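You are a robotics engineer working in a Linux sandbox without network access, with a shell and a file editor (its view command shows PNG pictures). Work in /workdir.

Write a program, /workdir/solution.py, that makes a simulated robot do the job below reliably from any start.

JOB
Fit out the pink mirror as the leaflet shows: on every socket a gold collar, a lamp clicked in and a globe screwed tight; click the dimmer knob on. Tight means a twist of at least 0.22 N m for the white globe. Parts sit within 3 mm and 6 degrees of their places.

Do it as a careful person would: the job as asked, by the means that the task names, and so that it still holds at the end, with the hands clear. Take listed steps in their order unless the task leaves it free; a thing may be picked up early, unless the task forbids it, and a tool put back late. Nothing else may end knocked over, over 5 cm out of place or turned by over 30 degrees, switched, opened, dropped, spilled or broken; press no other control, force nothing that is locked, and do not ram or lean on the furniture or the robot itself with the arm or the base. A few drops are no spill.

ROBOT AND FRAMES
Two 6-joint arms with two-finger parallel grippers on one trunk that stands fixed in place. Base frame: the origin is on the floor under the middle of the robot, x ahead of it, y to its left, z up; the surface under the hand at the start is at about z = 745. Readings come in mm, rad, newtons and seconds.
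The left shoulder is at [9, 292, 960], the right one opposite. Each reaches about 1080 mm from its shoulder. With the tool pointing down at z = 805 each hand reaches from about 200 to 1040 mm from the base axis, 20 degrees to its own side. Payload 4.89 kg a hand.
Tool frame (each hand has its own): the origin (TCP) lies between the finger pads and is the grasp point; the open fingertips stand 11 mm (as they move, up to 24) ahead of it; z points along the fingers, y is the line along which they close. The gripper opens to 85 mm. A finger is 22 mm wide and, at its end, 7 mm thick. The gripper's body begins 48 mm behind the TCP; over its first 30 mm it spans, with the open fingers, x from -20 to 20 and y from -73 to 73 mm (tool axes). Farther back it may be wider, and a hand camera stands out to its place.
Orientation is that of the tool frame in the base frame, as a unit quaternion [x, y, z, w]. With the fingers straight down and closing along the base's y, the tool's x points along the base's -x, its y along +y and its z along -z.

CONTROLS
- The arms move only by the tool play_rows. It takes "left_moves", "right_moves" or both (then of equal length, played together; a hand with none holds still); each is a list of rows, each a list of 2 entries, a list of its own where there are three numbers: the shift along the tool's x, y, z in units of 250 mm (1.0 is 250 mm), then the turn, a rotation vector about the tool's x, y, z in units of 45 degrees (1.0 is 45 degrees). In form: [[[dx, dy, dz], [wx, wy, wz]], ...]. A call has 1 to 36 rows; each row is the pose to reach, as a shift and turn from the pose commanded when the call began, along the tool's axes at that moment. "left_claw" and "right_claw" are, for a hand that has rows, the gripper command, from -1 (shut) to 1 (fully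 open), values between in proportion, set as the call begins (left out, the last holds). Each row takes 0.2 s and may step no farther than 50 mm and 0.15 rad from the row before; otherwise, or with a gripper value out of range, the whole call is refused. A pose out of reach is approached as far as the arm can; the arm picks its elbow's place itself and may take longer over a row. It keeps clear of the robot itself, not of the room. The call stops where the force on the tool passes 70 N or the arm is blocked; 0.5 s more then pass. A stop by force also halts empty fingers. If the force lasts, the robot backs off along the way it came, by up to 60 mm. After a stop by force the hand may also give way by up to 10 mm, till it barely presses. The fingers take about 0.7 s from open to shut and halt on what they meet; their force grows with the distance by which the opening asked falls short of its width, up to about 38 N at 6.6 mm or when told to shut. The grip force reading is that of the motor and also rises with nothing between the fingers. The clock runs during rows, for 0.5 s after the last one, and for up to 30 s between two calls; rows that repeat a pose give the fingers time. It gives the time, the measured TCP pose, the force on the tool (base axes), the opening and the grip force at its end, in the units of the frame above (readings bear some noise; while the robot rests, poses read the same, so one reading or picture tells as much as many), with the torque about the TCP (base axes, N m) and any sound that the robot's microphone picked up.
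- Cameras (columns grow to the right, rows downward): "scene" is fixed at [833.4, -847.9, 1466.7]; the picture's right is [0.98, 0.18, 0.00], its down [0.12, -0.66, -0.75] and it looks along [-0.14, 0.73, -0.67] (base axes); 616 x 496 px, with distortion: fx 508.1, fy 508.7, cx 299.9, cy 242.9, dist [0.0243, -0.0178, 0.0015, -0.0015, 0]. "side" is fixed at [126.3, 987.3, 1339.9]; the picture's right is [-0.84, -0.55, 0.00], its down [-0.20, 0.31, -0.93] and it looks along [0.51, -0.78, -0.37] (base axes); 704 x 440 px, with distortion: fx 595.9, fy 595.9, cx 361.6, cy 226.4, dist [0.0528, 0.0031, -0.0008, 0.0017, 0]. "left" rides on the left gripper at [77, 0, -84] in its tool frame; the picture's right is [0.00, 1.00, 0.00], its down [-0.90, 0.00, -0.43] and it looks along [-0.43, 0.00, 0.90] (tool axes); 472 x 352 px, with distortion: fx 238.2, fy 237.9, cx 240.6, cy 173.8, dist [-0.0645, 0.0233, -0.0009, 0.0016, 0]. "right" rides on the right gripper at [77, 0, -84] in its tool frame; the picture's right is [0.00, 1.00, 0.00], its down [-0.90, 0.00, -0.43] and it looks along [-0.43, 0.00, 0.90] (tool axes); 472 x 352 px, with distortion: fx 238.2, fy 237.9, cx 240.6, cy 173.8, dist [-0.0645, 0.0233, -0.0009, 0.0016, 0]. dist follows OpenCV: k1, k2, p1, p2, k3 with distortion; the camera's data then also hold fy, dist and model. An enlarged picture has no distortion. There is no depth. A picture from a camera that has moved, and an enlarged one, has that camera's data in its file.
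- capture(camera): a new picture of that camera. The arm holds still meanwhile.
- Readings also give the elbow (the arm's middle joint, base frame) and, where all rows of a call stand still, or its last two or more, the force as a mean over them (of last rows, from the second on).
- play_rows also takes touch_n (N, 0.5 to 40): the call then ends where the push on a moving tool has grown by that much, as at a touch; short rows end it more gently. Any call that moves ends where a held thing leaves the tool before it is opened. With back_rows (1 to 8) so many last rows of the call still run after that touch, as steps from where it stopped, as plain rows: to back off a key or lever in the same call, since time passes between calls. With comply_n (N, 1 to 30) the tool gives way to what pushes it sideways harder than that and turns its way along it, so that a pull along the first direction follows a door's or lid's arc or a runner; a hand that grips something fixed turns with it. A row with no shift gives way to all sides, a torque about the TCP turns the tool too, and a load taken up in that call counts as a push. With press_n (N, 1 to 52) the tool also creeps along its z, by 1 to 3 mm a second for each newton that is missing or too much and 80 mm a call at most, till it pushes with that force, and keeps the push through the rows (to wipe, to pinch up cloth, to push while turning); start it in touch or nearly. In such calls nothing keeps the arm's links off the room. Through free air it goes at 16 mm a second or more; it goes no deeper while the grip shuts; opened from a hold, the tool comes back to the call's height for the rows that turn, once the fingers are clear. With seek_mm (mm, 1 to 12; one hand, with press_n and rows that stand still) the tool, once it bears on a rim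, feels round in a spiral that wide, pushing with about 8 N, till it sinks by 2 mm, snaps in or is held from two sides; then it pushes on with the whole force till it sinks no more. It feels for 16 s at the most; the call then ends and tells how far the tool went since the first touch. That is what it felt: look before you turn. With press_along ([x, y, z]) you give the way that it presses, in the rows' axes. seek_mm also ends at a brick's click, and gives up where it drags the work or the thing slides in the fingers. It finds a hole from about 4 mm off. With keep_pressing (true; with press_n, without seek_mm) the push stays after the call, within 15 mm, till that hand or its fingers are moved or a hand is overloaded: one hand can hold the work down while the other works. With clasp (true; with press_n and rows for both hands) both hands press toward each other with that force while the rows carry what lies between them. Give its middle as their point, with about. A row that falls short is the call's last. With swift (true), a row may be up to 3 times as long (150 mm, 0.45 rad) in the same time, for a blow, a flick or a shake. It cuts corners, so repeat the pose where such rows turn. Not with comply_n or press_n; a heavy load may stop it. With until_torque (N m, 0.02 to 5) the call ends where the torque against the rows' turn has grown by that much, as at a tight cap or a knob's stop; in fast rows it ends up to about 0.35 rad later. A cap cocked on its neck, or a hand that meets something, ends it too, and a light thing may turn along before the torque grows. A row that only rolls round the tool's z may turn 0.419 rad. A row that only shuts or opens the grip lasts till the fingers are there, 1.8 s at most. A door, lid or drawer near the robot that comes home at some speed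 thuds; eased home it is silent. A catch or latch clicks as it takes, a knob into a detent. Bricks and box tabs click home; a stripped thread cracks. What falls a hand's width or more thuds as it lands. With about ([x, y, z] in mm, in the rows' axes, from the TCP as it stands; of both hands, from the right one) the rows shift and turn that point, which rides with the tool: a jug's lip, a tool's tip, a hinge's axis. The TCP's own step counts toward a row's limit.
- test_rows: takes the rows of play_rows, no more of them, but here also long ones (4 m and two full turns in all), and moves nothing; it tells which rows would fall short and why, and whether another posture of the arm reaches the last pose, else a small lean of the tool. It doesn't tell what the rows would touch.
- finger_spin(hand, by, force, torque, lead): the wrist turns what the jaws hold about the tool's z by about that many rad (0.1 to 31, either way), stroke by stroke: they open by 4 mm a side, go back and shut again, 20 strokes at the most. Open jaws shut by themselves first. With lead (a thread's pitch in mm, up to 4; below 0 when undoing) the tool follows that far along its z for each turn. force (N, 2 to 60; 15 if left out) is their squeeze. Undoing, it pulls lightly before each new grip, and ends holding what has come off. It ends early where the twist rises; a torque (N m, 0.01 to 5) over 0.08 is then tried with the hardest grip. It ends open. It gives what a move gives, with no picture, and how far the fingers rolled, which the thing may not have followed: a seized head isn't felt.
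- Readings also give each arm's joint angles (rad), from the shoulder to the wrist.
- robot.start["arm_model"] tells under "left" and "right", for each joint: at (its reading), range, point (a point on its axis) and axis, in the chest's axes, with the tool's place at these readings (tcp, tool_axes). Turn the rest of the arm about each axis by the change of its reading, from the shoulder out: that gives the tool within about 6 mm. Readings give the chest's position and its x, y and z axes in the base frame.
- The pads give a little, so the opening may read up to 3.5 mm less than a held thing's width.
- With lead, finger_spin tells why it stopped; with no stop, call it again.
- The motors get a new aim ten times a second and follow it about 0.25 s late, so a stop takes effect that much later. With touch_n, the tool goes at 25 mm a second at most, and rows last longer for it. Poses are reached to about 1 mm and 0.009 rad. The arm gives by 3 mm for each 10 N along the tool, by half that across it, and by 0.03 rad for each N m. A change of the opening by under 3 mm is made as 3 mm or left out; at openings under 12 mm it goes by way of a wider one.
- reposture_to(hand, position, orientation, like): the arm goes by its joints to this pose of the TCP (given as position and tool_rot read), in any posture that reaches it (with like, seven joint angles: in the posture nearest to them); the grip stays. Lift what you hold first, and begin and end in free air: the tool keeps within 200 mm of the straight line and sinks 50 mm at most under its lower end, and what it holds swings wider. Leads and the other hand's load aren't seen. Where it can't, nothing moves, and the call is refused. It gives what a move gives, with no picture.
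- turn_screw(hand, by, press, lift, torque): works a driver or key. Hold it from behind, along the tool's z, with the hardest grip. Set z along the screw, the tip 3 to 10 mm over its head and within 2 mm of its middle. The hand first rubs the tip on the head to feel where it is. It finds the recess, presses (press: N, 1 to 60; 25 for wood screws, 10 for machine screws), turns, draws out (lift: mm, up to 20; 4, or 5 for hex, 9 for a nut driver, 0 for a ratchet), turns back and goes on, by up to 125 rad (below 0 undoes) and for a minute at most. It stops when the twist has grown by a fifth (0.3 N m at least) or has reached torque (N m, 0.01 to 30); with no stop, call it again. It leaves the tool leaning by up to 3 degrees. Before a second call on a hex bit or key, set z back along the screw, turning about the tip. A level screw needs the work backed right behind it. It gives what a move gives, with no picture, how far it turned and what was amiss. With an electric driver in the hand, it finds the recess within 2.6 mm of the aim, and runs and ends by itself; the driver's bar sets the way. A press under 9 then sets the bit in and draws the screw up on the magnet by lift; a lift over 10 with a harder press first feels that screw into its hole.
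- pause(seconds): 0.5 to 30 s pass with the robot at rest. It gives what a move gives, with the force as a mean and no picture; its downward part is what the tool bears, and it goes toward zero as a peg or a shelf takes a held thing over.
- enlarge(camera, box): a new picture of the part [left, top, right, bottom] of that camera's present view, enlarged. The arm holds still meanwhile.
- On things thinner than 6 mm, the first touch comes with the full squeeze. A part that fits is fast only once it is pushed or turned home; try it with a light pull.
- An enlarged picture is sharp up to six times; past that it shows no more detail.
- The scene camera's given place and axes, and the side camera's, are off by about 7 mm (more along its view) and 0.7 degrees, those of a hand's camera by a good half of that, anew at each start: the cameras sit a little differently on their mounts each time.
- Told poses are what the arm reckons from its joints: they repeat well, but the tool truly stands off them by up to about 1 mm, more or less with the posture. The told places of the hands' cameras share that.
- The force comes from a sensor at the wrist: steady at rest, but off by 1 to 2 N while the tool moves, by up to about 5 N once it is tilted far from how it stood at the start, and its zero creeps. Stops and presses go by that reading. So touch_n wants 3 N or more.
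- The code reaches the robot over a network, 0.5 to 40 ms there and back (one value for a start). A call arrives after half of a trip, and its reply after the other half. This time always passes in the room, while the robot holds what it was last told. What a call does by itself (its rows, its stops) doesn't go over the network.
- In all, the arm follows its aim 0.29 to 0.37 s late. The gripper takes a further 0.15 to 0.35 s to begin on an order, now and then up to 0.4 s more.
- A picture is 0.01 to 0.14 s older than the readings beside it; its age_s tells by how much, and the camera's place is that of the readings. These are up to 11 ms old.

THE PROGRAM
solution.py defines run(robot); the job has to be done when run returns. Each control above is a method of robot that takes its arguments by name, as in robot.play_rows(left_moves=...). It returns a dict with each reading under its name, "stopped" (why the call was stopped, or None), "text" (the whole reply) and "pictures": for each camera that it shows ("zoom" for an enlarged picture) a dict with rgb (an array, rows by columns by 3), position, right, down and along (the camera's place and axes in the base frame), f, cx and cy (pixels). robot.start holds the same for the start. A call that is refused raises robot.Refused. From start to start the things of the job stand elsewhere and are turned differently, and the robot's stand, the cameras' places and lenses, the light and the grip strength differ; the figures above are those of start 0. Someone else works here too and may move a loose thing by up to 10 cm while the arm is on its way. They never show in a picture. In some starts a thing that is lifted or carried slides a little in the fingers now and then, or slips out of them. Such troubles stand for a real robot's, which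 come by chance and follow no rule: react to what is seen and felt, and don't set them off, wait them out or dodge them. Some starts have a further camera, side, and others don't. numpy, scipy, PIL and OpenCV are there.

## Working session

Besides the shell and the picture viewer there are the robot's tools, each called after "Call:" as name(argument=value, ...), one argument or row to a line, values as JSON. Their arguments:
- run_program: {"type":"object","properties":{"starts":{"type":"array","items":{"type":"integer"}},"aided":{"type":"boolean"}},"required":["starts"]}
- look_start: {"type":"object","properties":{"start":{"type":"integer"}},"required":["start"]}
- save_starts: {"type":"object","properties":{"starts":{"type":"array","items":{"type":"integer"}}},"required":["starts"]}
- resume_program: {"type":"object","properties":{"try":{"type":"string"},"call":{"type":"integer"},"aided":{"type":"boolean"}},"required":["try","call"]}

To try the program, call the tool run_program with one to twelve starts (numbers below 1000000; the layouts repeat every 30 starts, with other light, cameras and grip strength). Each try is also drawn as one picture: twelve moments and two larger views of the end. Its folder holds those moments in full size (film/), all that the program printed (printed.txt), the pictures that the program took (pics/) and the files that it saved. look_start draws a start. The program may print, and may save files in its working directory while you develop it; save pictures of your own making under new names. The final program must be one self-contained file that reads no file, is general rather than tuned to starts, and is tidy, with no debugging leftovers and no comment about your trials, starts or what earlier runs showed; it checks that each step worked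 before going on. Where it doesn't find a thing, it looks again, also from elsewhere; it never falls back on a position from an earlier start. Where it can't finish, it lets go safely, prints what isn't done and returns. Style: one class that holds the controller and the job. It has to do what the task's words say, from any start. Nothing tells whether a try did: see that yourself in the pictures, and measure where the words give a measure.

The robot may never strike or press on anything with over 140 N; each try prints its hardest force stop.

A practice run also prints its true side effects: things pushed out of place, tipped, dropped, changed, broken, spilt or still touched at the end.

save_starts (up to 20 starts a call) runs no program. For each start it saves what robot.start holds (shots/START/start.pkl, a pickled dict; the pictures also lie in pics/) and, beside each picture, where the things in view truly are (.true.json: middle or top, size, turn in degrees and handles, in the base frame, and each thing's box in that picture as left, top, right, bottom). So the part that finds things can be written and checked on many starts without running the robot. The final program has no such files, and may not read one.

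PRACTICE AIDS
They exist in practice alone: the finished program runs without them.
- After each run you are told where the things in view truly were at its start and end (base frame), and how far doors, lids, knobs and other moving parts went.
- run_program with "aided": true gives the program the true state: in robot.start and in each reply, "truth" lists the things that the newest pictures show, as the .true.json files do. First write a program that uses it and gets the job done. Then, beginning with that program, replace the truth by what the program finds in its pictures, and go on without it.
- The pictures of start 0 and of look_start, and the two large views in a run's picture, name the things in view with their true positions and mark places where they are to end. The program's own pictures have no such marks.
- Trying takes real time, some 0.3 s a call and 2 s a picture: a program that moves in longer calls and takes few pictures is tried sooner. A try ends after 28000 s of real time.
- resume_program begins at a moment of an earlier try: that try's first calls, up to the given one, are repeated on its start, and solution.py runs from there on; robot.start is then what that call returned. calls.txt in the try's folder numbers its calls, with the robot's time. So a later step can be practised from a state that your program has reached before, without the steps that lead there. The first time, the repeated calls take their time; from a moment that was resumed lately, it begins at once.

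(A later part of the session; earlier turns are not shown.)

View /workdir/v/sc0.png

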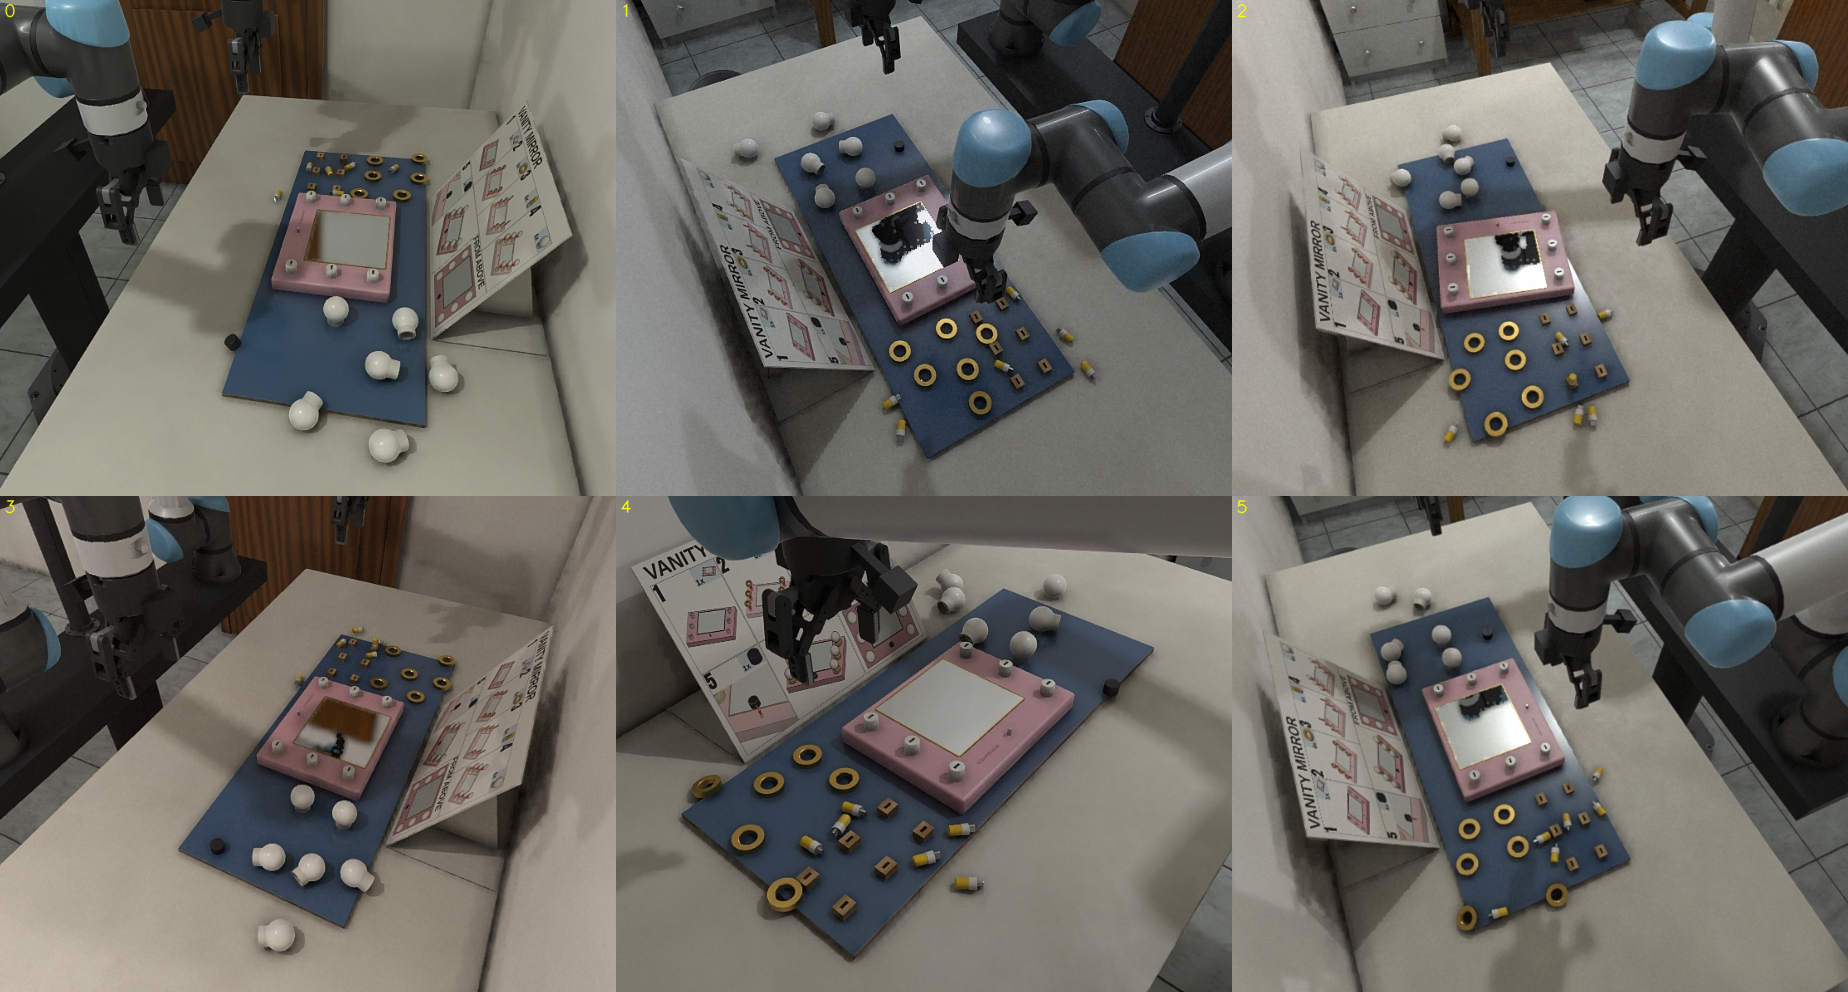

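View /workdir/v/sc6.png

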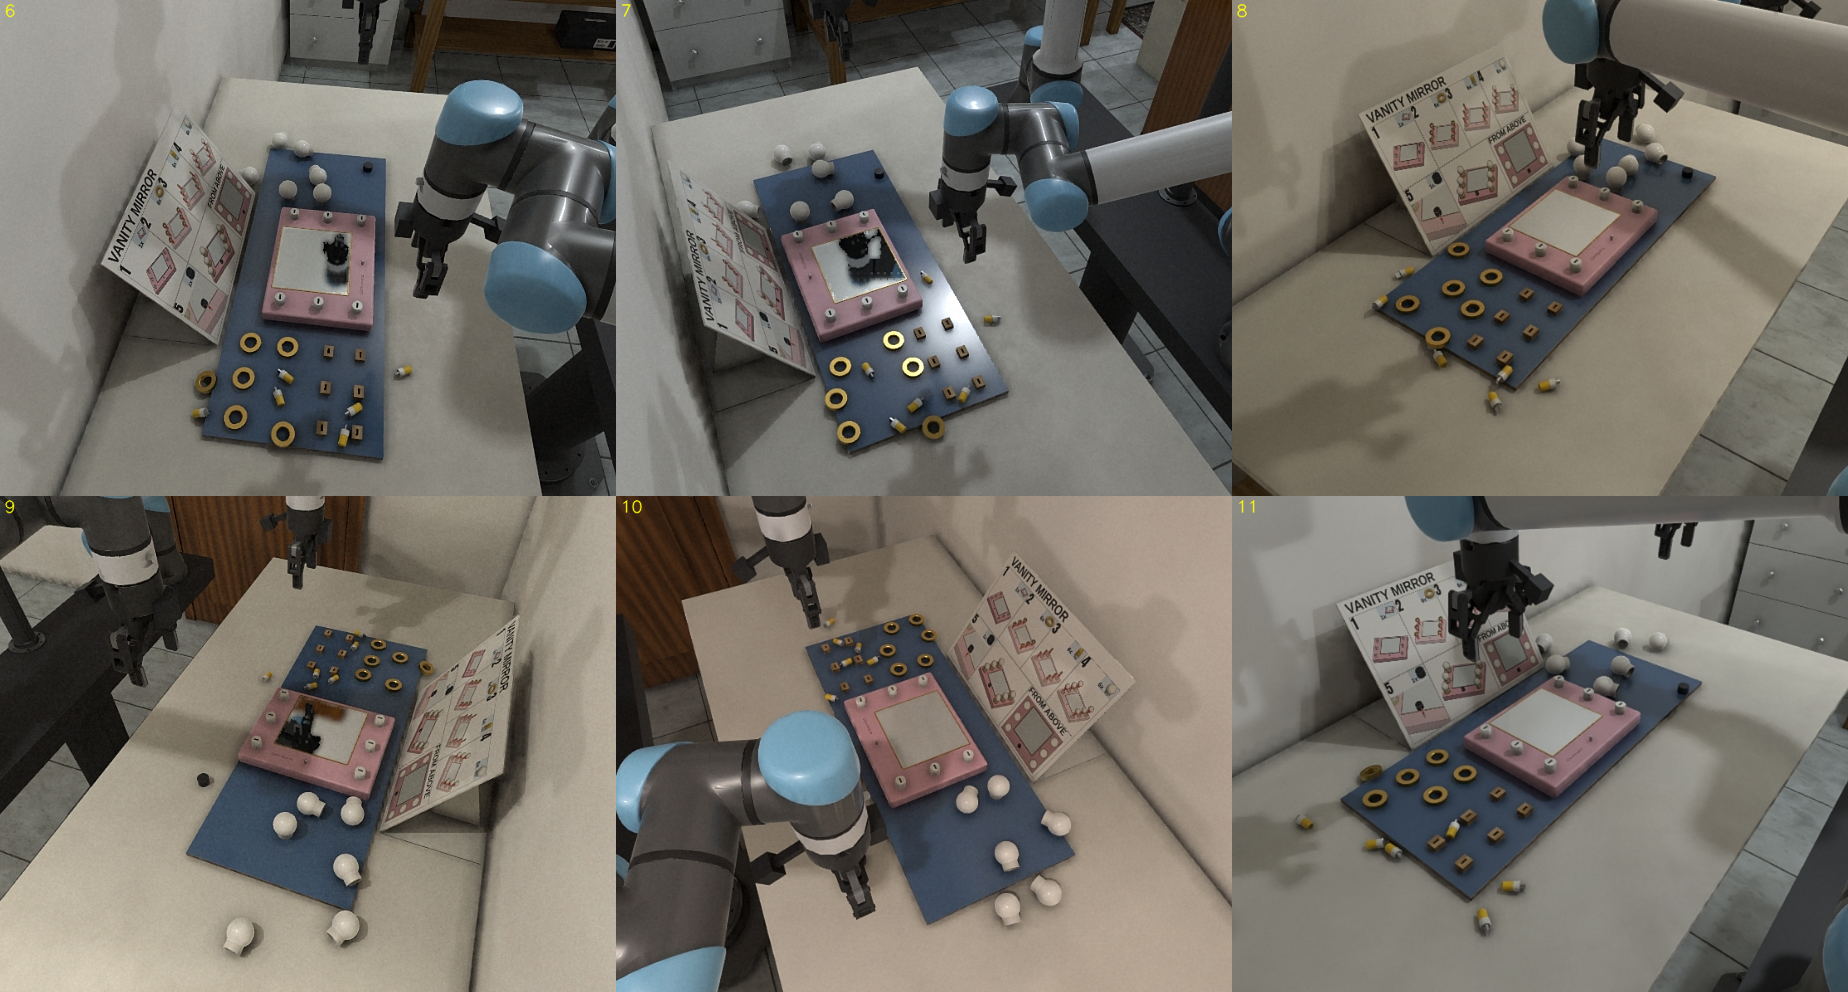

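View /workdir/v/sc12.png

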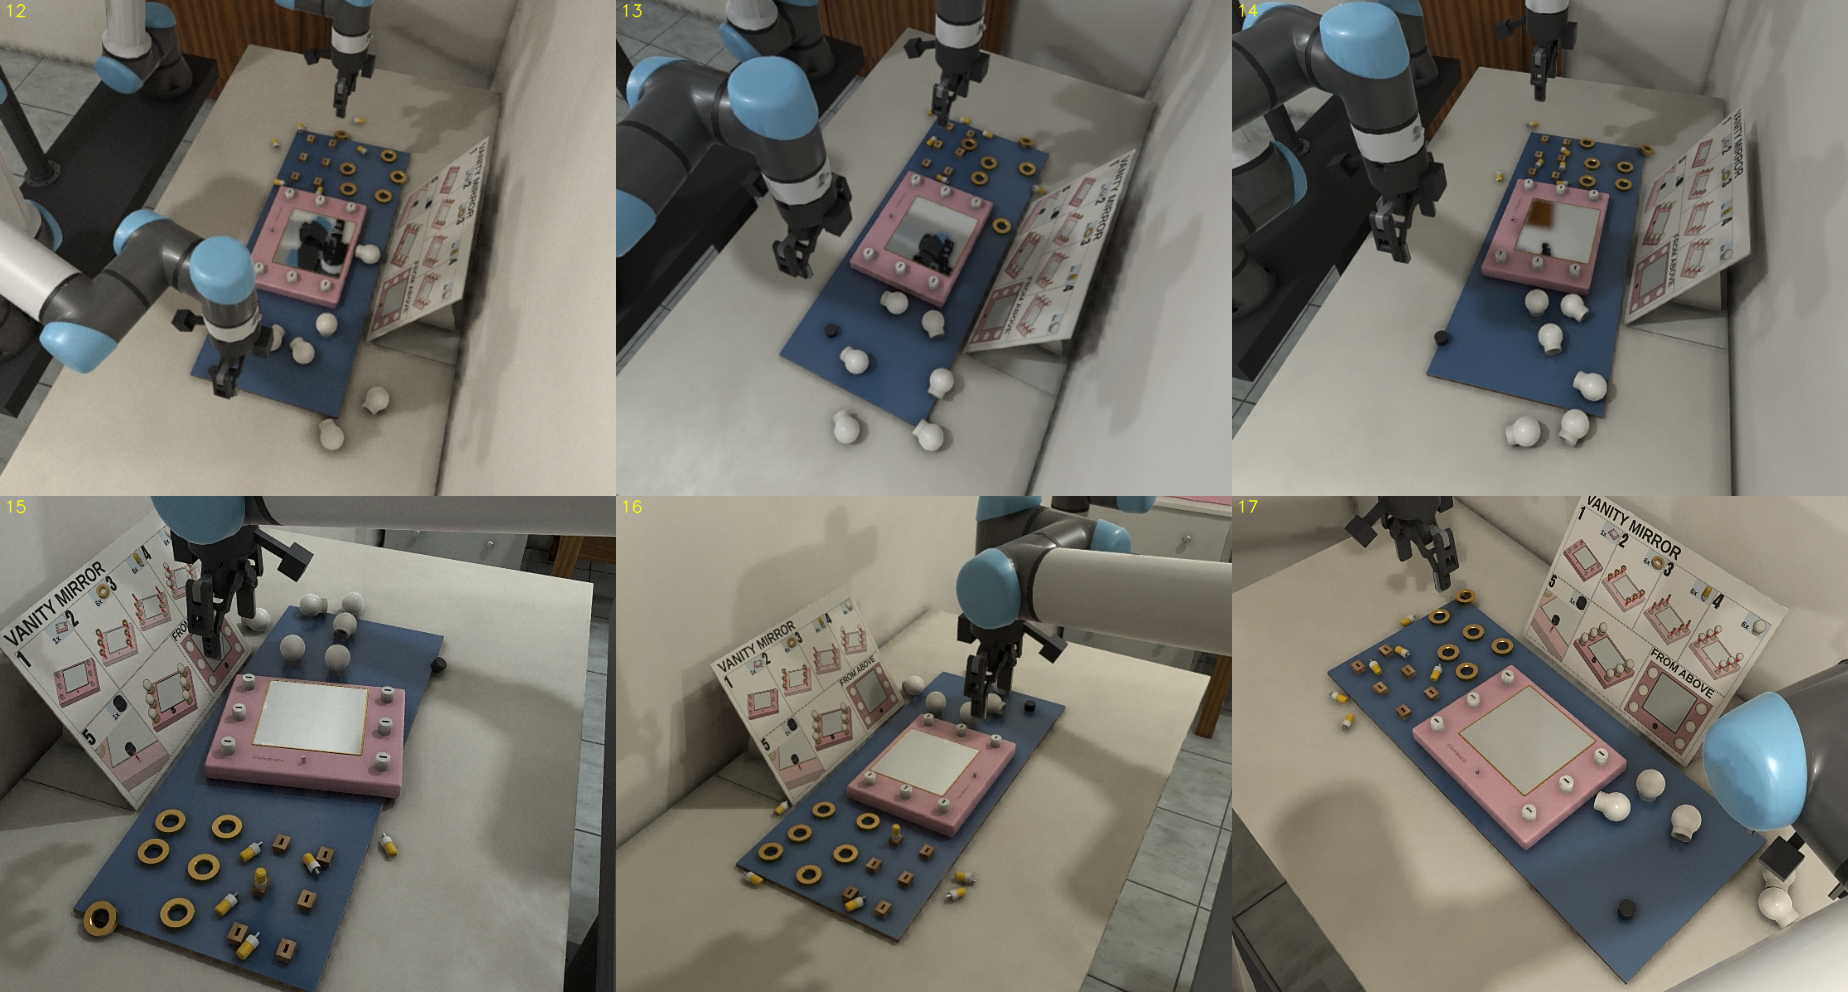

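View /workdir/v/sc18.png

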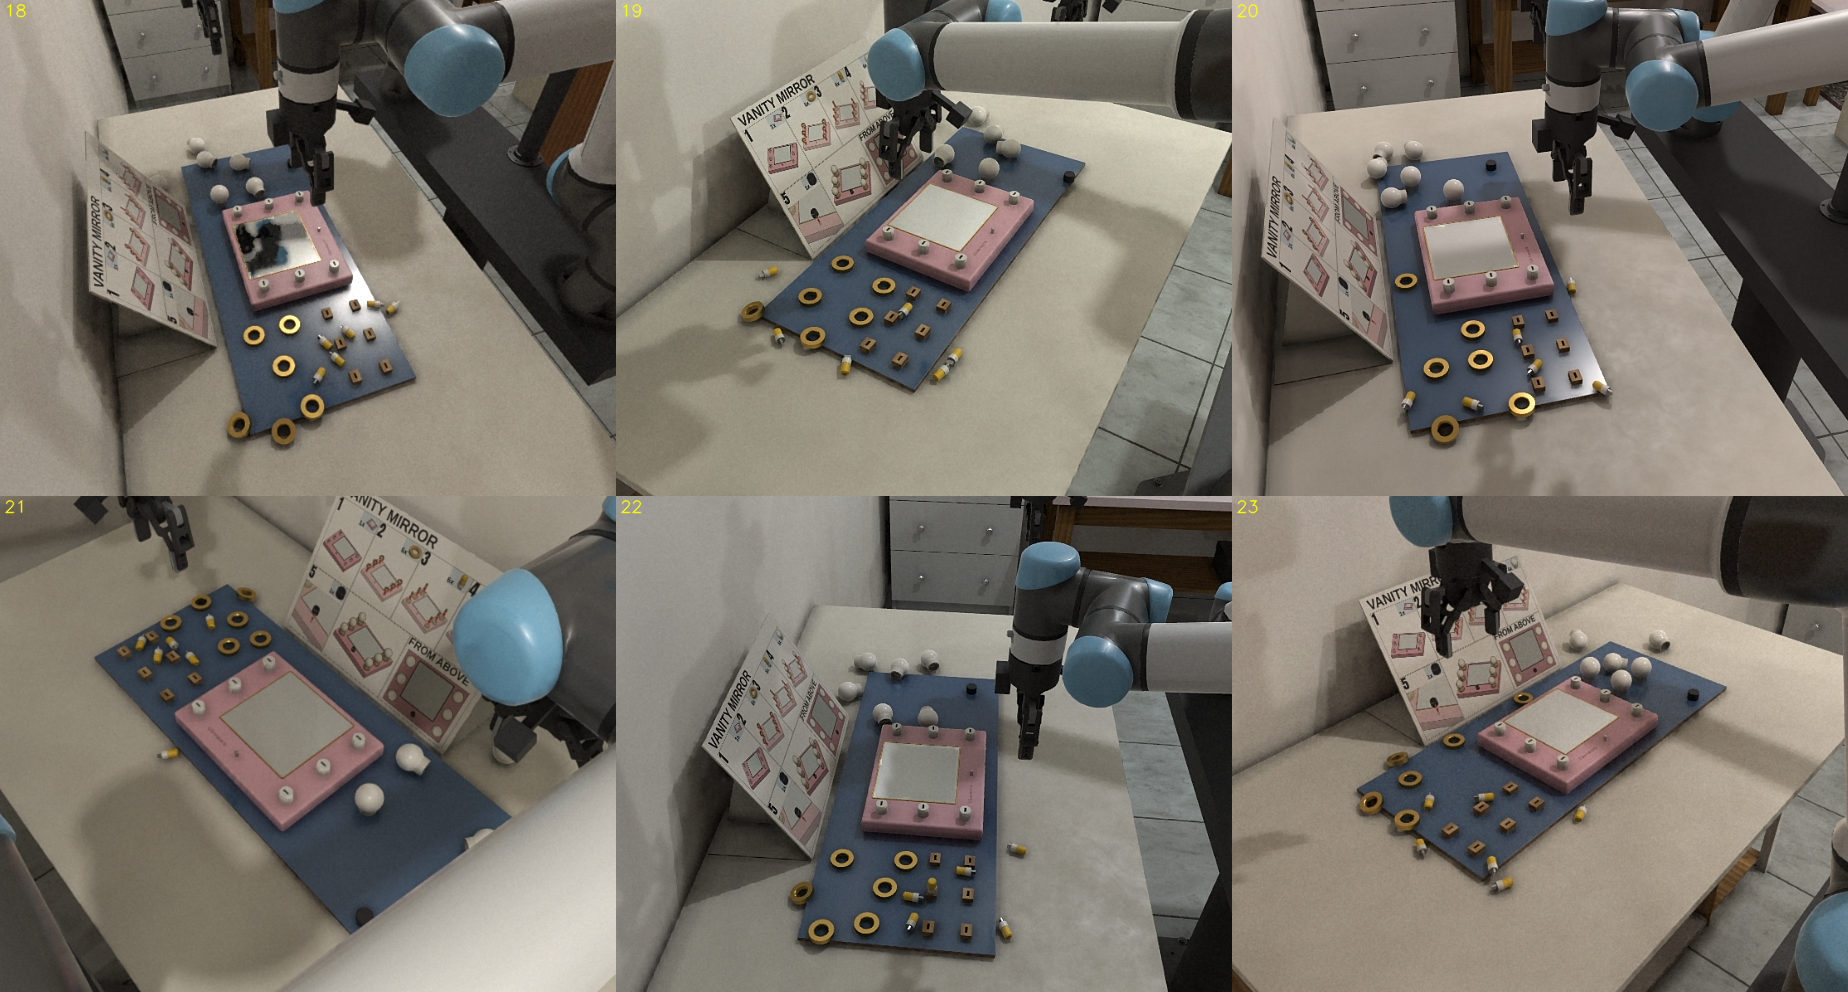

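View /workdir/v/sc24.png

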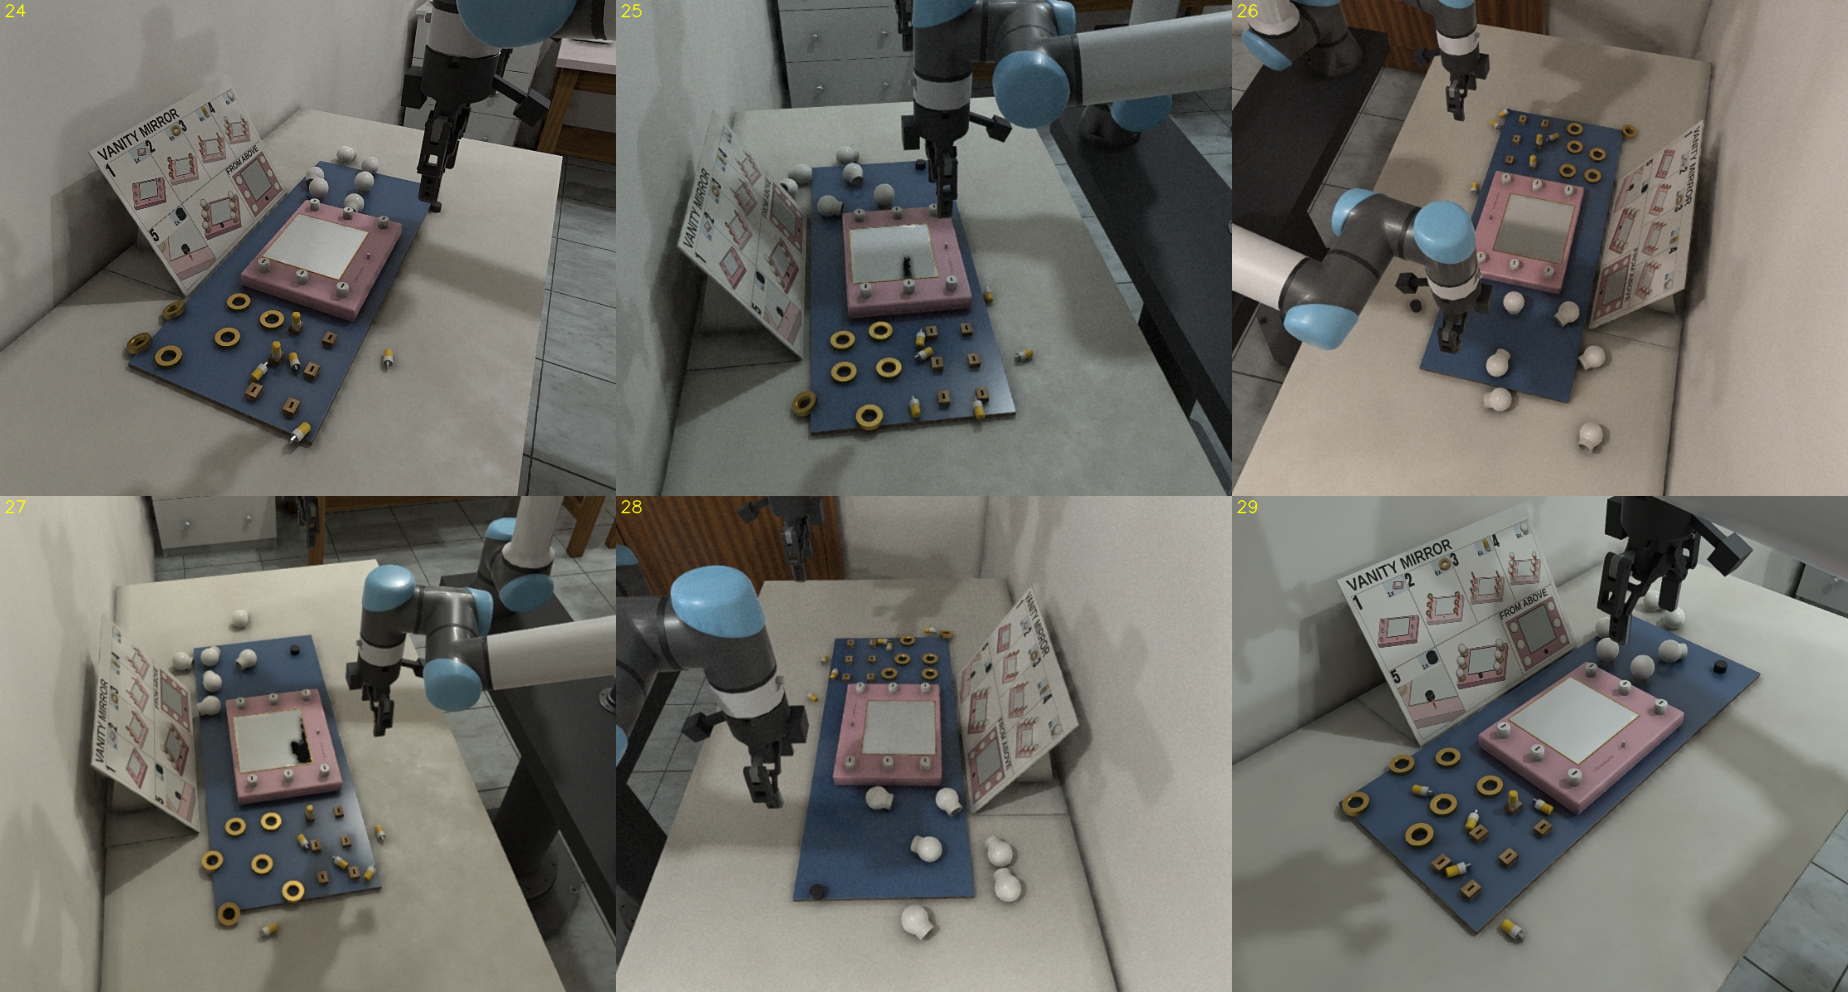

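```bash
cd /workdir; cat > tr.py <<'E'
import json,glob,pickle
def truth(i):
    seen={}
    for f in sorted(glob.glob(f'shots/{i}/pics/*.true.json')):
        for t in json.load(open(f))['things']:
            seen[(t['name'],tuple(t['centre']))]=t
    return list(seen.values())
if __name__=='__main__':
    import collections
    names=collections.Counter()
    for i in range(30):
        T=truth(i)
        s=pickle.load(open(f'shots/{i}/start.pkl','rb'))
        c=collections.Counter(t['name'] for t in T)
        names.update(c)
        m=[t for t in T if 'mirror' in t['name']][0]
        print(i,len(T),list(c.values()),m['centre'],m['yaw'],m['size'],m['foot_top_z'],list(s['pictures']),s['left_position'],s['right_position'],s['chest position'])
    print(names)
    for i in (1,2,4):
        for t in truth(i): print(i,t['name'],t['centre'],t['size'],t['yaw'],t['tilt'],t['foot_top_z'])
E
python3 tr.py
```

```text
0 16 [1, 6, 5, 4] [755.0, -40.0, 779.0] -90.0 [290.0, 225.0, 50.0] [754.0, 804.0] ['scene', 'right', 'left', 'side'] [555.0, 78.3, 1062.7] [501.3, -320.3, 1020.2] [0.0, -0.1, 960.1]
1 16 [1, 6, 5, 4] [605.0, 10.0, 779.0] -90.0 [290.0, 225.0, 50.0] [754.0, 804.0] ['scene', 'right', 'left', 'side'] [632.6, 218.8, 1022.0] [543.0, -259.3, 1043.8] [0.2, 0.0, 960.0]
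2 16 [1, 6, 5, 4] [762.0, -61.0, 779.0] -11.0 [290.0, 225.0, 50.0] [754.0, 804.0] ['scene', 'right', 'left', 'side'] [596.4, 135.2, 1071.2] [649.9, -402.9, 1088.0] [0.1, -0.2, 960.0]
3 16 [1, 6, 5, 4] [655.0, -40.0, 779.0] -90.0 [290.0, 225.0, 50.0] [754.0, 804.0] ['scene', 'right', 'left', 'side'] [571.9, 194.2, 1103.1] [502.8, -358.5, 1103.0] [-0.0, -0.0, 960.1]
4 16 [1, 6, 5, 4] [655.0, 60.0, 779.0] -90.0 [290.0, 225.0, 50.0] [754.0, 804.0] ['scene', 'right', 'left', 'side'] [635.4, 310.2, 1036.9] [574.9, -328.4, 1080.9] [-0.1, 0.0, 960.1]
5 16 [1, 6, 5, 4] [655.0, 110.0, 779.0] -90.0 [290.0, 225.0, 50.0] [754.0, 804.0] ['scene', 'right', 'left', 'side'] [554.3, 251.4, 1055.1] [626.3, -266.9, 1022.6] [0.1, 0.1, 959.8]
6 16 [1, 6, 5, 4] [705.0, -90.0, 779.0] -90.0 [290.0, 225.0, 50.0] [754.0, 804.0] ['scene', 'right', 'left', 'side'] [554.9, 77.5, 1032.7] [664.1, -429.2, 1089.4] [-0.1, -0.1, 960.0]
7 16 [1, 6, 5, 4] [707.0, -91.0, 779.0] 91.0 [290.0, 225.0, 50.0] [754.0, 804.0] ['scene', 'right', 'left', 'side'] [550.8, 101.7, 1007.0] [579.9, -484.3, 1062.6] [-0.0, -0.0, 959.9]
8 16 [1, 6, 5, 4] [705.0, -40.0, 779.0] -90.0 [290.0, 225.0, 50.0] [754.0, 804.0] ['scene', 'right', 'left', 'side'] [543.3, 138.5, 1098.9] [533.4, -422.8, 1052.9] [0.1, -0.1, 960.1]
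9 16 [1, 6, 5, 4] [714.0, -29.0, 779.0] -1.0 [290.0, 225.0, 50.0] [754.0, 804.0] ['scene', 'right', 'left', 'side'] [590.8, 217.3, 1012.7] [508.4, -235.8, 1094.5] [0.1, 0.1, 960.1]
10 16 [1, 6, 5, 4] [705.0, -90.0, 779.0] -90.0 [290.0, 225.0, 50.0] [754.0, 804.0] ['scene', 'right', 'left', 'side'] [558.8, 46.6, 1079.1] [467.0, -422.6, 1040.2] [0.1, 0.1, 960.1]
11 16 [1, 6, 5, 4] [655.0, 110.0, 779.0] -90.0 [290.0, 225.0, 50.0] [754.0, 804.0] ['scene', 'right', 'left', 'side'] [632.4, 293.1, 1048.0] [598.8, -188.3, 1066.5] [-0.1, -0.1, 960.0]
12 16 [1, 6, 5, 4] [605.0, 10.0, 779.0] -90.0 [290.0, 225.0, 50.0] [754.0, 804.0] ['scene', 'right', 'left', 'side'] [626.3, 242.0, 1022.6] [628.7, -432.6, 1045.3] [0.1, 0.0, 960.0]
13 16 [1, 6, 5, 4] [605.0, 60.0, 779.0] -90.0 [290.0, 225.0, 50.0] [754.0, 804.0] ['scene', 'right', 'left', 'side'] [607.1, 175.0, 1057.5] [572.2, -217.2, 1096.2] [0.0, -0.0, 959.9]
14 16 [1, 6, 5, 4] [605.0, -90.0, 779.0] -90.0 [290.0, 225.0, 50.0] [754.0, 804.0] ['scene', 'right', 'left', 'side'] [559.2, 40.8, 1053.4] [475.1, -405.1, 1059.9] [-0.1, 0.2, 960.2]
15 16 [1, 6, 5, 4] [610.0, 43.0, 779.0] -168.0 [290.0, 225.0, 50.0] [754.0, 804.0] ['scene', 'right', 'left', 'side'] [660.5, 192.6, 1042.0] [541.9, -305.2, 1005.0] [-0.0, 0.1, 960.0]
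16 16 [1, 6, 5, 4] [705.0, 10.0, 779.0] -90.0 [290.0, 225.0, 50.0] [754.0, 804.0] ['scene', 'right', 'left', 'side'] [533.9, 171.2, 1077.8] [620.5, -371.1, 1007.2] [-0.0, 0.1, 960.0]
17 16 [1, 6, 5, 4] [655.0, 10.0, 779.0] -90.0 [290.0, 225.0, 50.0] [754.0, 804.0] ['scene', 'right', 'left', 'side'] [636.9, 190.3, 1046.8] [629.3, -435.8, 1079.7] [-0.0, 0.1, 960.0]
18 16 [1, 6, 5, 4] [605.0, 60.0, 779.0] -90.0 [290.0, 225.0, 50.0] [754.0, 804.0] ['scene', 'right', 'left', 'side'] [608.1, 224.8, 1101.4] [643.2, -333.3, 1075.7] [0.0, 0.0, 960.0]
19 16 [1, 6, 5, 4] [705.0, 60.0, 779.0] -90.0 [290.0, 225.0, 50.0] [754.0, 804.0] ['scene', 'right', 'left', 'side'] [693.6, 234.3, 1022.0] [642.1, -285.2, 1032.8] [-0.1, 0.1, 959.9]
20 16 [1, 6, 5, 4] [655.0, -90.0, 779.0] -90.0 [290.0, 225.0, 50.0] [754.0, 804.0] ['scene', 'right', 'left', 'side'] [547.3, 120.9, 1036.2] [446.8, -401.6, 1042.9] [0.0, -0.3, 959.9]
21 16 [1, 6, 5, 4] [605.0, 60.0, 779.0] -90.0 [290.0, 225.0, 50.0] [754.0, 804.0] ['scene', 'right', 'left', 'side'] [554.9, 240.3, 1071.8] [634.2, -333.8, 1105.5] [-0.0, 0.1, 960.0]
22 16 [1, 6, 5, 4] [705.0, -40.0, 779.0] -90.0 [290.0, 225.0, 50.0] [754.0, 804.0] ['scene', 'right', 'left', 'side'] [544.4, 134.4, 1043.0] [525.3, -405.4, 1106.3] [-0.0, 0.2, 960.0]
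23 16 [1, 6, 5, 4] [705.0, 60.0, 779.0] -90.0 [290.0, 225.0, 50.0] [754.0, 804.0] ['scene', 'right', 'left', 'side'] [674.2, 340.2, 1089.5] [493.7, -264.8, 1108.9] [-0.1, -0.0, 960.0]
24 16 [1, 6, 5, 4] [755.0, -40.0, 779.0] -90.0 [290.0, 225.0, 50.0] [754.0, 804.0] ['scene', 'right', 'left', 'side'] [541.9, 143.5, 1088.9] [537.4, -290.8, 1066.5] [-0.0, 0.0, 960.0]
25 16 [1, 6, 5, 4] [605.0, -40.0, 779.0] -90.0 [290.0, 225.0, 50.0] [754.0, 804.0] ['scene', 'right', 'left', 'side'] [568.1, 176.9, 1066.3] [563.2, -338.9, 1095.7] [0.0, 0.1, 960.1]
26 16 [1, 6, 5, 4] [705.0, 10.0, 779.0] -90.0 [290.0, 225.0, 50.0] [754.0, 804.0] ['scene', 'right', 'left', 'side'] [548.5, 113.4, 1053.2] [685.5, -367.7, 1043.1] [0.2, -0.1, 959.9]
27 16 [1, 6, 5, 4] [705.0, -40.0, 779.0] -90.0 [290.0, 225.0, 50.0] [754.0, 804.0] ['scene', 'right', 'left', 'side'] [548.4, 117.1, 1006.0] [588.6, -352.8, 1104.3] [-0.0, -0.0, 960.1]
28 16 [1, 6, 5, 4] [731.0, 66.0, 779.0] -92.0 [290.0, 225.0, 50.0] [754.0, 804.0] ['scene', 'right', 'left', 'side'] [569.5, 215.9, 1094.8] [592.3, -256.7, 1030.0] [-0.1, -0.1, 960.0]
29 16 [1, 6, 5, 4] [705.0, 10.0, 779.0] -90.0 [290.0, 225.0, 50.0] [754.0, 804.0] ['scene', 'right', 'left', 'side'] [548.4, 117.5, 1110.1] [634.1, -352.2, 1108.9] [0.1, -0.2, 960.1]
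Counter({'gold collar': 180, 'yellow lamp capsule': 150, 'white globe': 120, 'pink vanity mirror': 30})
1 pink vanity mirror [605.0, 10.0, 779.0] [290.0, 225.0, 50.0] -90.0 0 [754.0, 804.0]
1 gold collar [720.0, 264.0, 758.0] [41.0, 41.0, 9.0] 179.0 0 [754.0, 763.0]
1 gold collar [575.0, 250.0, 758.0] [41.0, 41.0, 9.0] -1.0 0 [754.0, 763.0]
1 gold collar [740.0, 201.0, 758.0] [41.0, 41.0, 9.0] -179.0 0 [754.0, 763.0]
1 gold collar [656.0, 355.0, 758.0] [41.0, 41.0, 9.0] -90.0 0 [754.0, 763.0]
1 gold collar [644.0, 292.0, 758.0] [41.0, 41.0, 9.0] 150.0 0 [754.0, 763.0]
1 gold collar [639.0, 204.0, 758.0] [41.0, 41.0, 9.0] 75.0 0 [754.0, 763.0]
1 yellow lamp capsule [581.0, 320.0, 761.0] [15.0, 15.0, 35.0] -133.0 93 [752.0, 771.0]
1 white globe [727.0, -192.0, 775.0] [45.0, 43.0, 53.0] 170.0 82 [750.0, 799.0]
1 yellow lamp capsule [804.0, 328.0, 752.0] [15.0, 15.0, 35.0] -35.0 93 [743.0, 762.0]
1 white globe [611.0, -299.0, 775.0] [45.0, 43.0, 53.0] -122.0 82 [750.0, 799.0]
1 yellow lamp capsule [796.0, 276.0, 754.0] [15.0, 15.0, 35.0] -85.0 98 [744.0, 764.0]
1 white globe [714.0, -293.0, 775.0] [45.0, 43.0, 53.0] 26.0 82 [750.0, 799.0]
1 yellow lamp capsule [480.0, 204.0, 761.0] [15.0, 15.0, 35.0] -1.0 93 [752.0, 771.0]
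1 white globe [625.0, -190.0, 781.0] [45.0, 43.0, 53.0] -90.0 0 [754.0, 807.0]
1 yellow lamp capsule [437.0, 321.0, 752.0] [15.0, 15.0, 35.0] -163.0 93 [741.0, 764.0]
2 pink vanity mirror [762.0, -61.0, 779.0] [290.0, 225.0, 50.0] -11.0 0 [754.0, 804.0]
2 gold collar [886.0, 277.0, 758.0] [41.0, 41.0, 9.0] -173.0 0 [754.0, 763.0]
2 gold collar [927.0, 174.0, 758.0] [41.0, 41.0, 9.0] -139.0 0 [754.0, 763.0]
2 gold collar [880.0, 111.0, 758.0] [41.0, 41.0, 9.0] -90.0 0 [754.0, 763.0]
2 gold collar [806.0, 255.0, 758.0] [41.0, 41.0, 9.0] -90.0 0 [754.0, 763.0]
2 gold collar [813.0, 175.0, 758.0] [41.0, 41.0, 9.0] -73.0 0 [754.0, 763.0]
2 gold collar [806.0, 111.0, 758.0] [41.0, 41.0, 9.0] -90.0 0 [754.0, 763.0]
2 yellow lamp capsule [725.0, 255.0, 774.0] [15.0, 15.0, 35.0] -90.0 0 [757.0, 792.0]
2 white globe [832.0, -274.0, 775.0] [45.0, 43.0, 53.0] 79.0 82 [750.0, 799.0]
2 yellow lamp capsule [966.0, 260.0, 753.0] [15.0, 15.0, 35.0] 118.0 93 [743.0, 762.0]
2 white globe [798.0, -443.0, 775.0] [45.0, 43.0, 53.0] 1.0 82 [750.0, 799.0]
2 yellow lamp capsule [736.0, 314.0, 752.0] [15.0, 15.0, 35.0] -38.0 93 [743.0, 762.0]
2 white globe [768.0, -381.0, 775.0] [45.0, 43.0, 53.0] 128.0 82 [750.0, 799.0]
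2 yellow lamp capsule [596.0, 142.0, 752.0] [15.0, 15.0, 35.0] 77.0 93 [743.0, 762.0]
2 white globe [775.0, -290.0, 781.0] [45.0, 43.0, 53.0] -90.0 0 [754.0, 807.0]
2 yellow lamp capsule [712.0, 324.0, 753.0] [15.0, 15.0, 35.0] 161.0 93 [743.0, 762.0]
4 pink vanity mirror [655.0, 60.0, 779.0] [290.0, 225.0, 50.0] -90.0 0 [754.0, 804.0]
4 gold collar [847.0, 387.0, 755.0] [41.0, 41.0, 9.0] 29.0 16 [743.0, 767.0]
4 gold collar [780.0, 333.0, 758.0] [41.0, 41.0, 9.0] -90.0 0 [754.0, 763.0]
4 gold collar [780.0, 261.0, 758.0] [41.0, 41.0, 9.0] -90.0 0 [754.0, 763.0]
4 gold collar [728.0, 412.0, 758.0] [41.0, 41.0, 9.0] 6.0 0 [754.0, 763.0]
4 gold collar [630.0, 437.0, 758.0] [41.0, 41.0, 9.0] -123.0 0 [754.0, 763.0]
4 gold collar [706.0, 261.0, 758.0] [41.0, 41.0, 9.0] -90.0 0 [754.0, 763.0]
4 yellow lamp capsule [656.0, 292.0, 761.0] [15.0, 15.0, 35.0] 93.0 93 [752.0, 771.0]
4 white globe [771.0, -130.0, 775.0] [45.0, 43.0, 53.0] 4.0 82 [750.0, 799.0]
4 yellow lamp capsule [655.0, 369.0, 761.0] [15.0, 15.0, 35.0] 81.0 93 [752.0, 771.0]
4 white globe [752.0, -375.0, 766.0] [45.0, 43.0, 53.0] -159.0 82 [741.0, 790.0]
4 yellow lamp capsule [651.0, 324.0, 761.0] [15.0, 15.0, 35.0] 2.0 93 [752.0, 771.0]
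4 white globe [874.0, -201.0, 766.0] [45.0, 43.0, 53.0] -2.0 82 [741.0, 790.0]
4 yellow lamp capsule [533.0, 291.0, 761.0] [15.0, 15.0, 35.0] -21.0 93 [752.0, 771.0]
4 white globe [675.0, -140.0, 781.0] [45.0, 43.0, 53.0] -90.0 0 [754.0, 807.0]
4 yellow lamp capsule [527.0, 228.0, 761.0] [15.0, 15.0, 35.0] -32.0 93 [752.0, 771.0]
```

```bash
cd /workdir; cat > base_explore.py <<'E'
import numpy as np, cv2, pickle, time
from scipy.spatial.transform import Rotation as Rot
DOWN=np.array([[-1,0,0],[0,1,0],[0,0,-1.]])
def rz(a): return Rot.from_euler('z',a).as_matrix()
class X:
    def __init__(s,robot):
        s.r=robot; s.last=robot.start; s.n=0
        s.cmd={h:s.pose(h) for h in('left','right')}
    def pose(s,h):
        return np.array(s.last[h+'_position'],float),Rot.from_quat(s.last[h+'_tool_rot']).as_matrix()
    def move(s,h,p,R=None,claw=None,step=40,astep=0.14,hold=0,**kw):
        p0,R0=s.cmd[h]; p=np.array(p,float); R=R0 if R is None else R
        d=R0.T@(p-p0); w=Rot.from_matrix(R0.T@R).as_rotvec()
        n=max(1,int(np.ceil(max(np.linalg.norm(d)/step,np.linalg.norm(w)/astep))))
        rows=[[list(d*k/n/250),list(w*k/n/(np.pi/4))] for k in range(1,n+1)]
        rows+=[rows[-1]]*hold
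        a={h+'_moves':rows}
        if claw is not None: a[h+'_claw']=claw
        t=time.time()
        s.last=s.r.play_rows(**a,**kw)
        s.cmd[h]=(p,R)
        if s.last['stopped']: s.cmd[h]=s.pose(h)
        print('move',h,np.round(p,1),'->',s.last[h+'_position'],s.last['stopped'],'F',s.last[h+'_wrist_force'],'w',s.last[h+'_width'],'t',s.last['t'],list(s.last.get('pictures',{})),'real %.2f'%(time.time()-t))
        return s.last
    def save(s,pic,name):
        cv2.imwrite(name+'.png',pic['rgb'][:,:,::-1]); pickle.dump(pic,open(name+'.pkl','wb'))
    def cap(s,c,name):
        t=time.time()
        r=s.r.capture(camera=c); s.save(r['pictures'][c],name); print('cap real %.2f'%(time.time()-t), r.get('t')); return r['pictures'][c]
    def zoom(s,c,pic,P,half,name):
        v=np.array(P)-pic['position']; z=v@pic['along']
        u=pic['cx']+pic['f']*(v@pic['right'])/z; w=pic['cy']+pic['f']*(v@pic['down'])/z
        hw=max(half*pic['f']/z,20); hh=hw*0.75
        t=time.time()
        try:
            r=s.r.enlarge(camera=c,box=[int(u-hw),int(w-hh),int(u+hw),int(w+hh)])
        except s.r.Refused as e:
            print('refused',e); return
        p=r['pictures']['zoom']; s.save(p,name); print('zoom',name,p['rgb'].shape,{k:v for k,v in p.items() if k!='rgb'},'real %.2f'%(time.time()-t), r.get('t'))
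        return p
E
cp base_explore.py solution.py; cat >> solution.py <<'E'
def run(robot):
    x=X(robot)
    print([a for a in dir(robot) if not a.startswith('_')])
    # leaflet
    R=Rot.from_euler('y',-25,degrees=True).as_matrix()@DOWN
    r=x.move('left',[760,-20,1020],R)
    print(r['text'])
    print({k:v for k,v in r.items() if k not in('text','pictures')})
    p=x.cap('left','a_leaf')
    r=robot.enlarge(camera='left',box=[120,80,360,260]); x.save(r['pictures']['zoom'],'a_leafz'); print(r['text']); print(list(r))
    x.move('left',[690,40,880],DOWN)
    p=x.cap('left','b_m')
    x.zoom('left',p,[690,80,800],25,'b_sock')
    x.zoom('left',p,[665,-40,790],25,'b_shaft')
    x.move('left',[660,-40,850],DOWN)
    p=x.cap('left','b_m2')
    x.zoom('left',p,[665,-40,790],20,'b_shaft2')
    x.move('left',[720,250,850],DOWN)
    p=x.cap('left','c_m')
    x.zoom('left',p,[747,268,761],30,'c_lamp')
    x.zoom('left',p,[806,233,761],35,'c_collar')
    x.zoom('left',p,[700,230,761],60,'c_hold')
    x.move('left',[640,250,830],DOWN)
    p=x.cap('left','c_m2')
    x.zoom('left',p,[643,244,761],30,'c_lamp2')
    x.move('left',[560,350,1000],DOWN)
    x.move('right',[840,-280,880],DOWN)
    p=x.cap('right','d_m')
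    x.zoom('right',p,[898,-241,775],45,'d_globe')
    x.zoom('right',p,[863,-339,775],45,'d_globe2')
    x.move('right',[630,-330,840],DOWN)
    p=x.cap('right','e_m')
    x.zoom('right',p,[630,-330,760],40,'e_knob')
E
```

```text
(no output)
```

Call:
run_program(
  starts=[0],
  aided=true,
)

```text
start 0: the program ran to its end; ended at 15 s after 26 calls; force stops 0; side effects: none; picture: runs/003_start0/film.png
truly, at the start (base frame, mm): pink vanity mirror middle [755.0, -40.0, 779.0], turned -90.0 degrees; gold collar middle [919.0, 333.0, 758.0], turned -170.0 degrees; gold collar middle [919.0, 240.0, 758.0], turned 84.0 degrees; gold collar middle [880.0, 161.0, 758.0], turned -90.0 degrees; gold collar middle [806.0, 305.0, 758.0], turned -90.0 degrees; gold collar middle [806.0, 233.0, 758.0], turned -90.0 degrees; gold collar middle [780.0, 150.0, 758.0], turned 141.0 degrees; yellow lamp capsule middle [855.0, 271.0, 761.0], turned -19.0 degrees; white globe middle [898.0, -241.0, 775.0], turned -172.0 degrees; yellow lamp capsule middle [747.0, 268.0, 761.0], turned -56.0 degrees; white globe middle [863.0, -339.0, 775.0], turned -94.0 degrees; yellow lamp capsule middle [727.0, 143.0, 761.0], turned 53.0 degrees; white globe middle [879.0, -467.0, 766.0], turned -59.0 degrees; yellow lamp capsule middle [643.0, 244.0, 761.0], turned 15.0 degrees; white globe middle [775.0, -240.0, 781.0], turned -90.0 degrees; yellow lamp capsule middle [586.0, 124.0, 752.0], turned 160.0 degrees
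truly, at the end (base frame, mm): pink vanity mirror middle [755.0, -40.0, 779.0], turned -90.0 degrees; gold collar middle [919.0, 333.0, 758.0], turned -170.0 degrees; gold collar middle [919.0, 240.0, 758.0], turned 84.0 degrees; gold collar middle [880.0, 161.0, 758.0], turned -90.0 degrees; gold collar middle [806.0, 305.0, 758.0], turned -90.0 degrees; gold collar middle [806.0, 233.0, 758.0], turned -90.0 degrees; gold collar middle [780.0, 150.0, 758.0], turned 141.0 degrees; yellow lamp capsule middle [855.0, 271.0, 761.0], turned -19.0 degrees; white globe middle [898.0, -241.0, 775.0], turned -172.0 degrees; yellow lamp capsule middle [747.0, 268.0, 761.0], turned -56.0 degrees; white globe middle [863.0, -339.0, 775.0], turned -94.0 degrees; yellow lamp capsule middle [727.0, 143.0, 761.0], turned 53.0 degrees; white globe middle [879.0, -467.0, 766.0], turned -59.0 degrees; yellow lamp capsule middle [643.0, 244.0, 761.0], turned 15.0 degrees; white globe middle [775.0, -240.0, 781.0], turned -90.0 degrees; yellow lamp capsule middle [586.0, 124.0, 752.0], turned 160.0 degrees
 None F [0.1, -0.4, 0.2] w 85.1 t 7.1 [] real 1.52
cap real 0.70 None
zoom c_lamp (351, 472, 3) {'position': array([643.3, 249.7, 933.6]), 'right': array([-0.0031,  1.    , -0.0038]), 'down': array([0.9035, 0.0045, 0.4286]), 'along': array([ 0.4286, -0.0022, -0.9034]), 'f': 1536.6, 'cx': 94.0, 'cy': 24.5, 'age_s': 0.052} real 0.36 None
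zoom c_collar (351, 472, 3) {'position': array([643.3, 249.8, 933.6]), 'right': array([-0.0032,  1.    , -0.0037]), 'down': array([0.9034, 0.0045, 0.4286]), 'along': array([ 0.4286, -0.002 , -0.9034]), 'f': 1475.6, 'cx': 347.6, 'cy': -306.4, 'age_s': 0.038} real 0.32 None
zoom c_hold (351, 472, 3) {'position': array([643.3, 249.8, 933.6]), 'right': array([-0.0033,  1.    , -0.0035]), 'down': array([0.9034, 0.0045, 0.4286]), 'along': array([ 0.4286, -0.0018, -0.9034]), 'f': 687.9, 'cx': 312.5, 'cy': 264.8, 'age_s': 0.025} real 0.33 None
move left [640. 250. 830.] -> [640.3, 249.9, 830.4] None F [-0.4, 0.1, 0.1] w 85.1 t 8.4 [] real 0.68
cap real 0.36 None
zoom c_lamp2 (351, 472, 3) {'position': array([563.1, 249.3, 913.8]), 'right': array([-0.0031,  1.    , -0.0019]), 'down': array([0.9026, 0.0036, 0.4305]), 'along': array([ 4.305e-01, -5.000e-04, -9.026e-01]), 'f': 1338.7, 'cx': 282.1, 'cy': 128.7, 'age_s': 0.039} real 0.32 None
move left [ 560.  350. 1000.] -> [559.7, 350.6, 1000.1] None F [-0.2, -0.2, -0.3] w 85.1 t 10.3 [] real 0.95
move right [ 840. -280.  880.] -> [840.4, -279.8, 879.7] None F [0.3, 0.4, 1.0] w 85.1 t 12.9 [] real 1.28
cap real 0.72 None
zoom d_globe (351, 472, 3) {'position': array([ 764.2, -280.2,  962.5]), 'right': array([-1.e-03,  1.e+00,  5.e-04]), 'down': array([9.040e-01, 8.000e-04, 4.275e-01]), 'along': array([ 4.275e-01,  8.000e-04, -9.040e-01]), 'f': 1156.1, 'cx': 37.2, 'cy': -34.9, 'age_s': 0.049} real 0.33 None
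zoom d_globe2 (351, 472, 3) {'position': array([ 764.2, -280.3,  962.3]), 'right': array([-1.e-03,  1.e+00,  5.e-04]), 'down': array([9.040e-01, 8.000e-04, 4.275e-01]), 'along': array([ 4.275e-01,  9.000e-04, -9.040e-01]), 'f': 1087.3, 'cx': 547.6, 'cy': 129.7, 'age_s': 0.045} real 0.32 None
move right [ 630. -330.  840.] -> [630.0, -330.2, 840.2] None F [-0.1, 0.2, 0.8] w 85.1 t 14.9 [] real 1.50
cap real 0.46 None
zoom e_knob (351, 472, 3) {'position': array([ 554.1, -330.5,  923. ]), 'right': array([-5.e-04,  1.e+00,  9.e-04]), 'down': array([0.9021, 0.    , 0.4315]), 'along': array([ 0.4315,  0.001 , -0.9021]), 'f': 1038.2, 'cx': 236.6, 'cy': 187.6, 'age_s': 0.032} real 0.33 None
```

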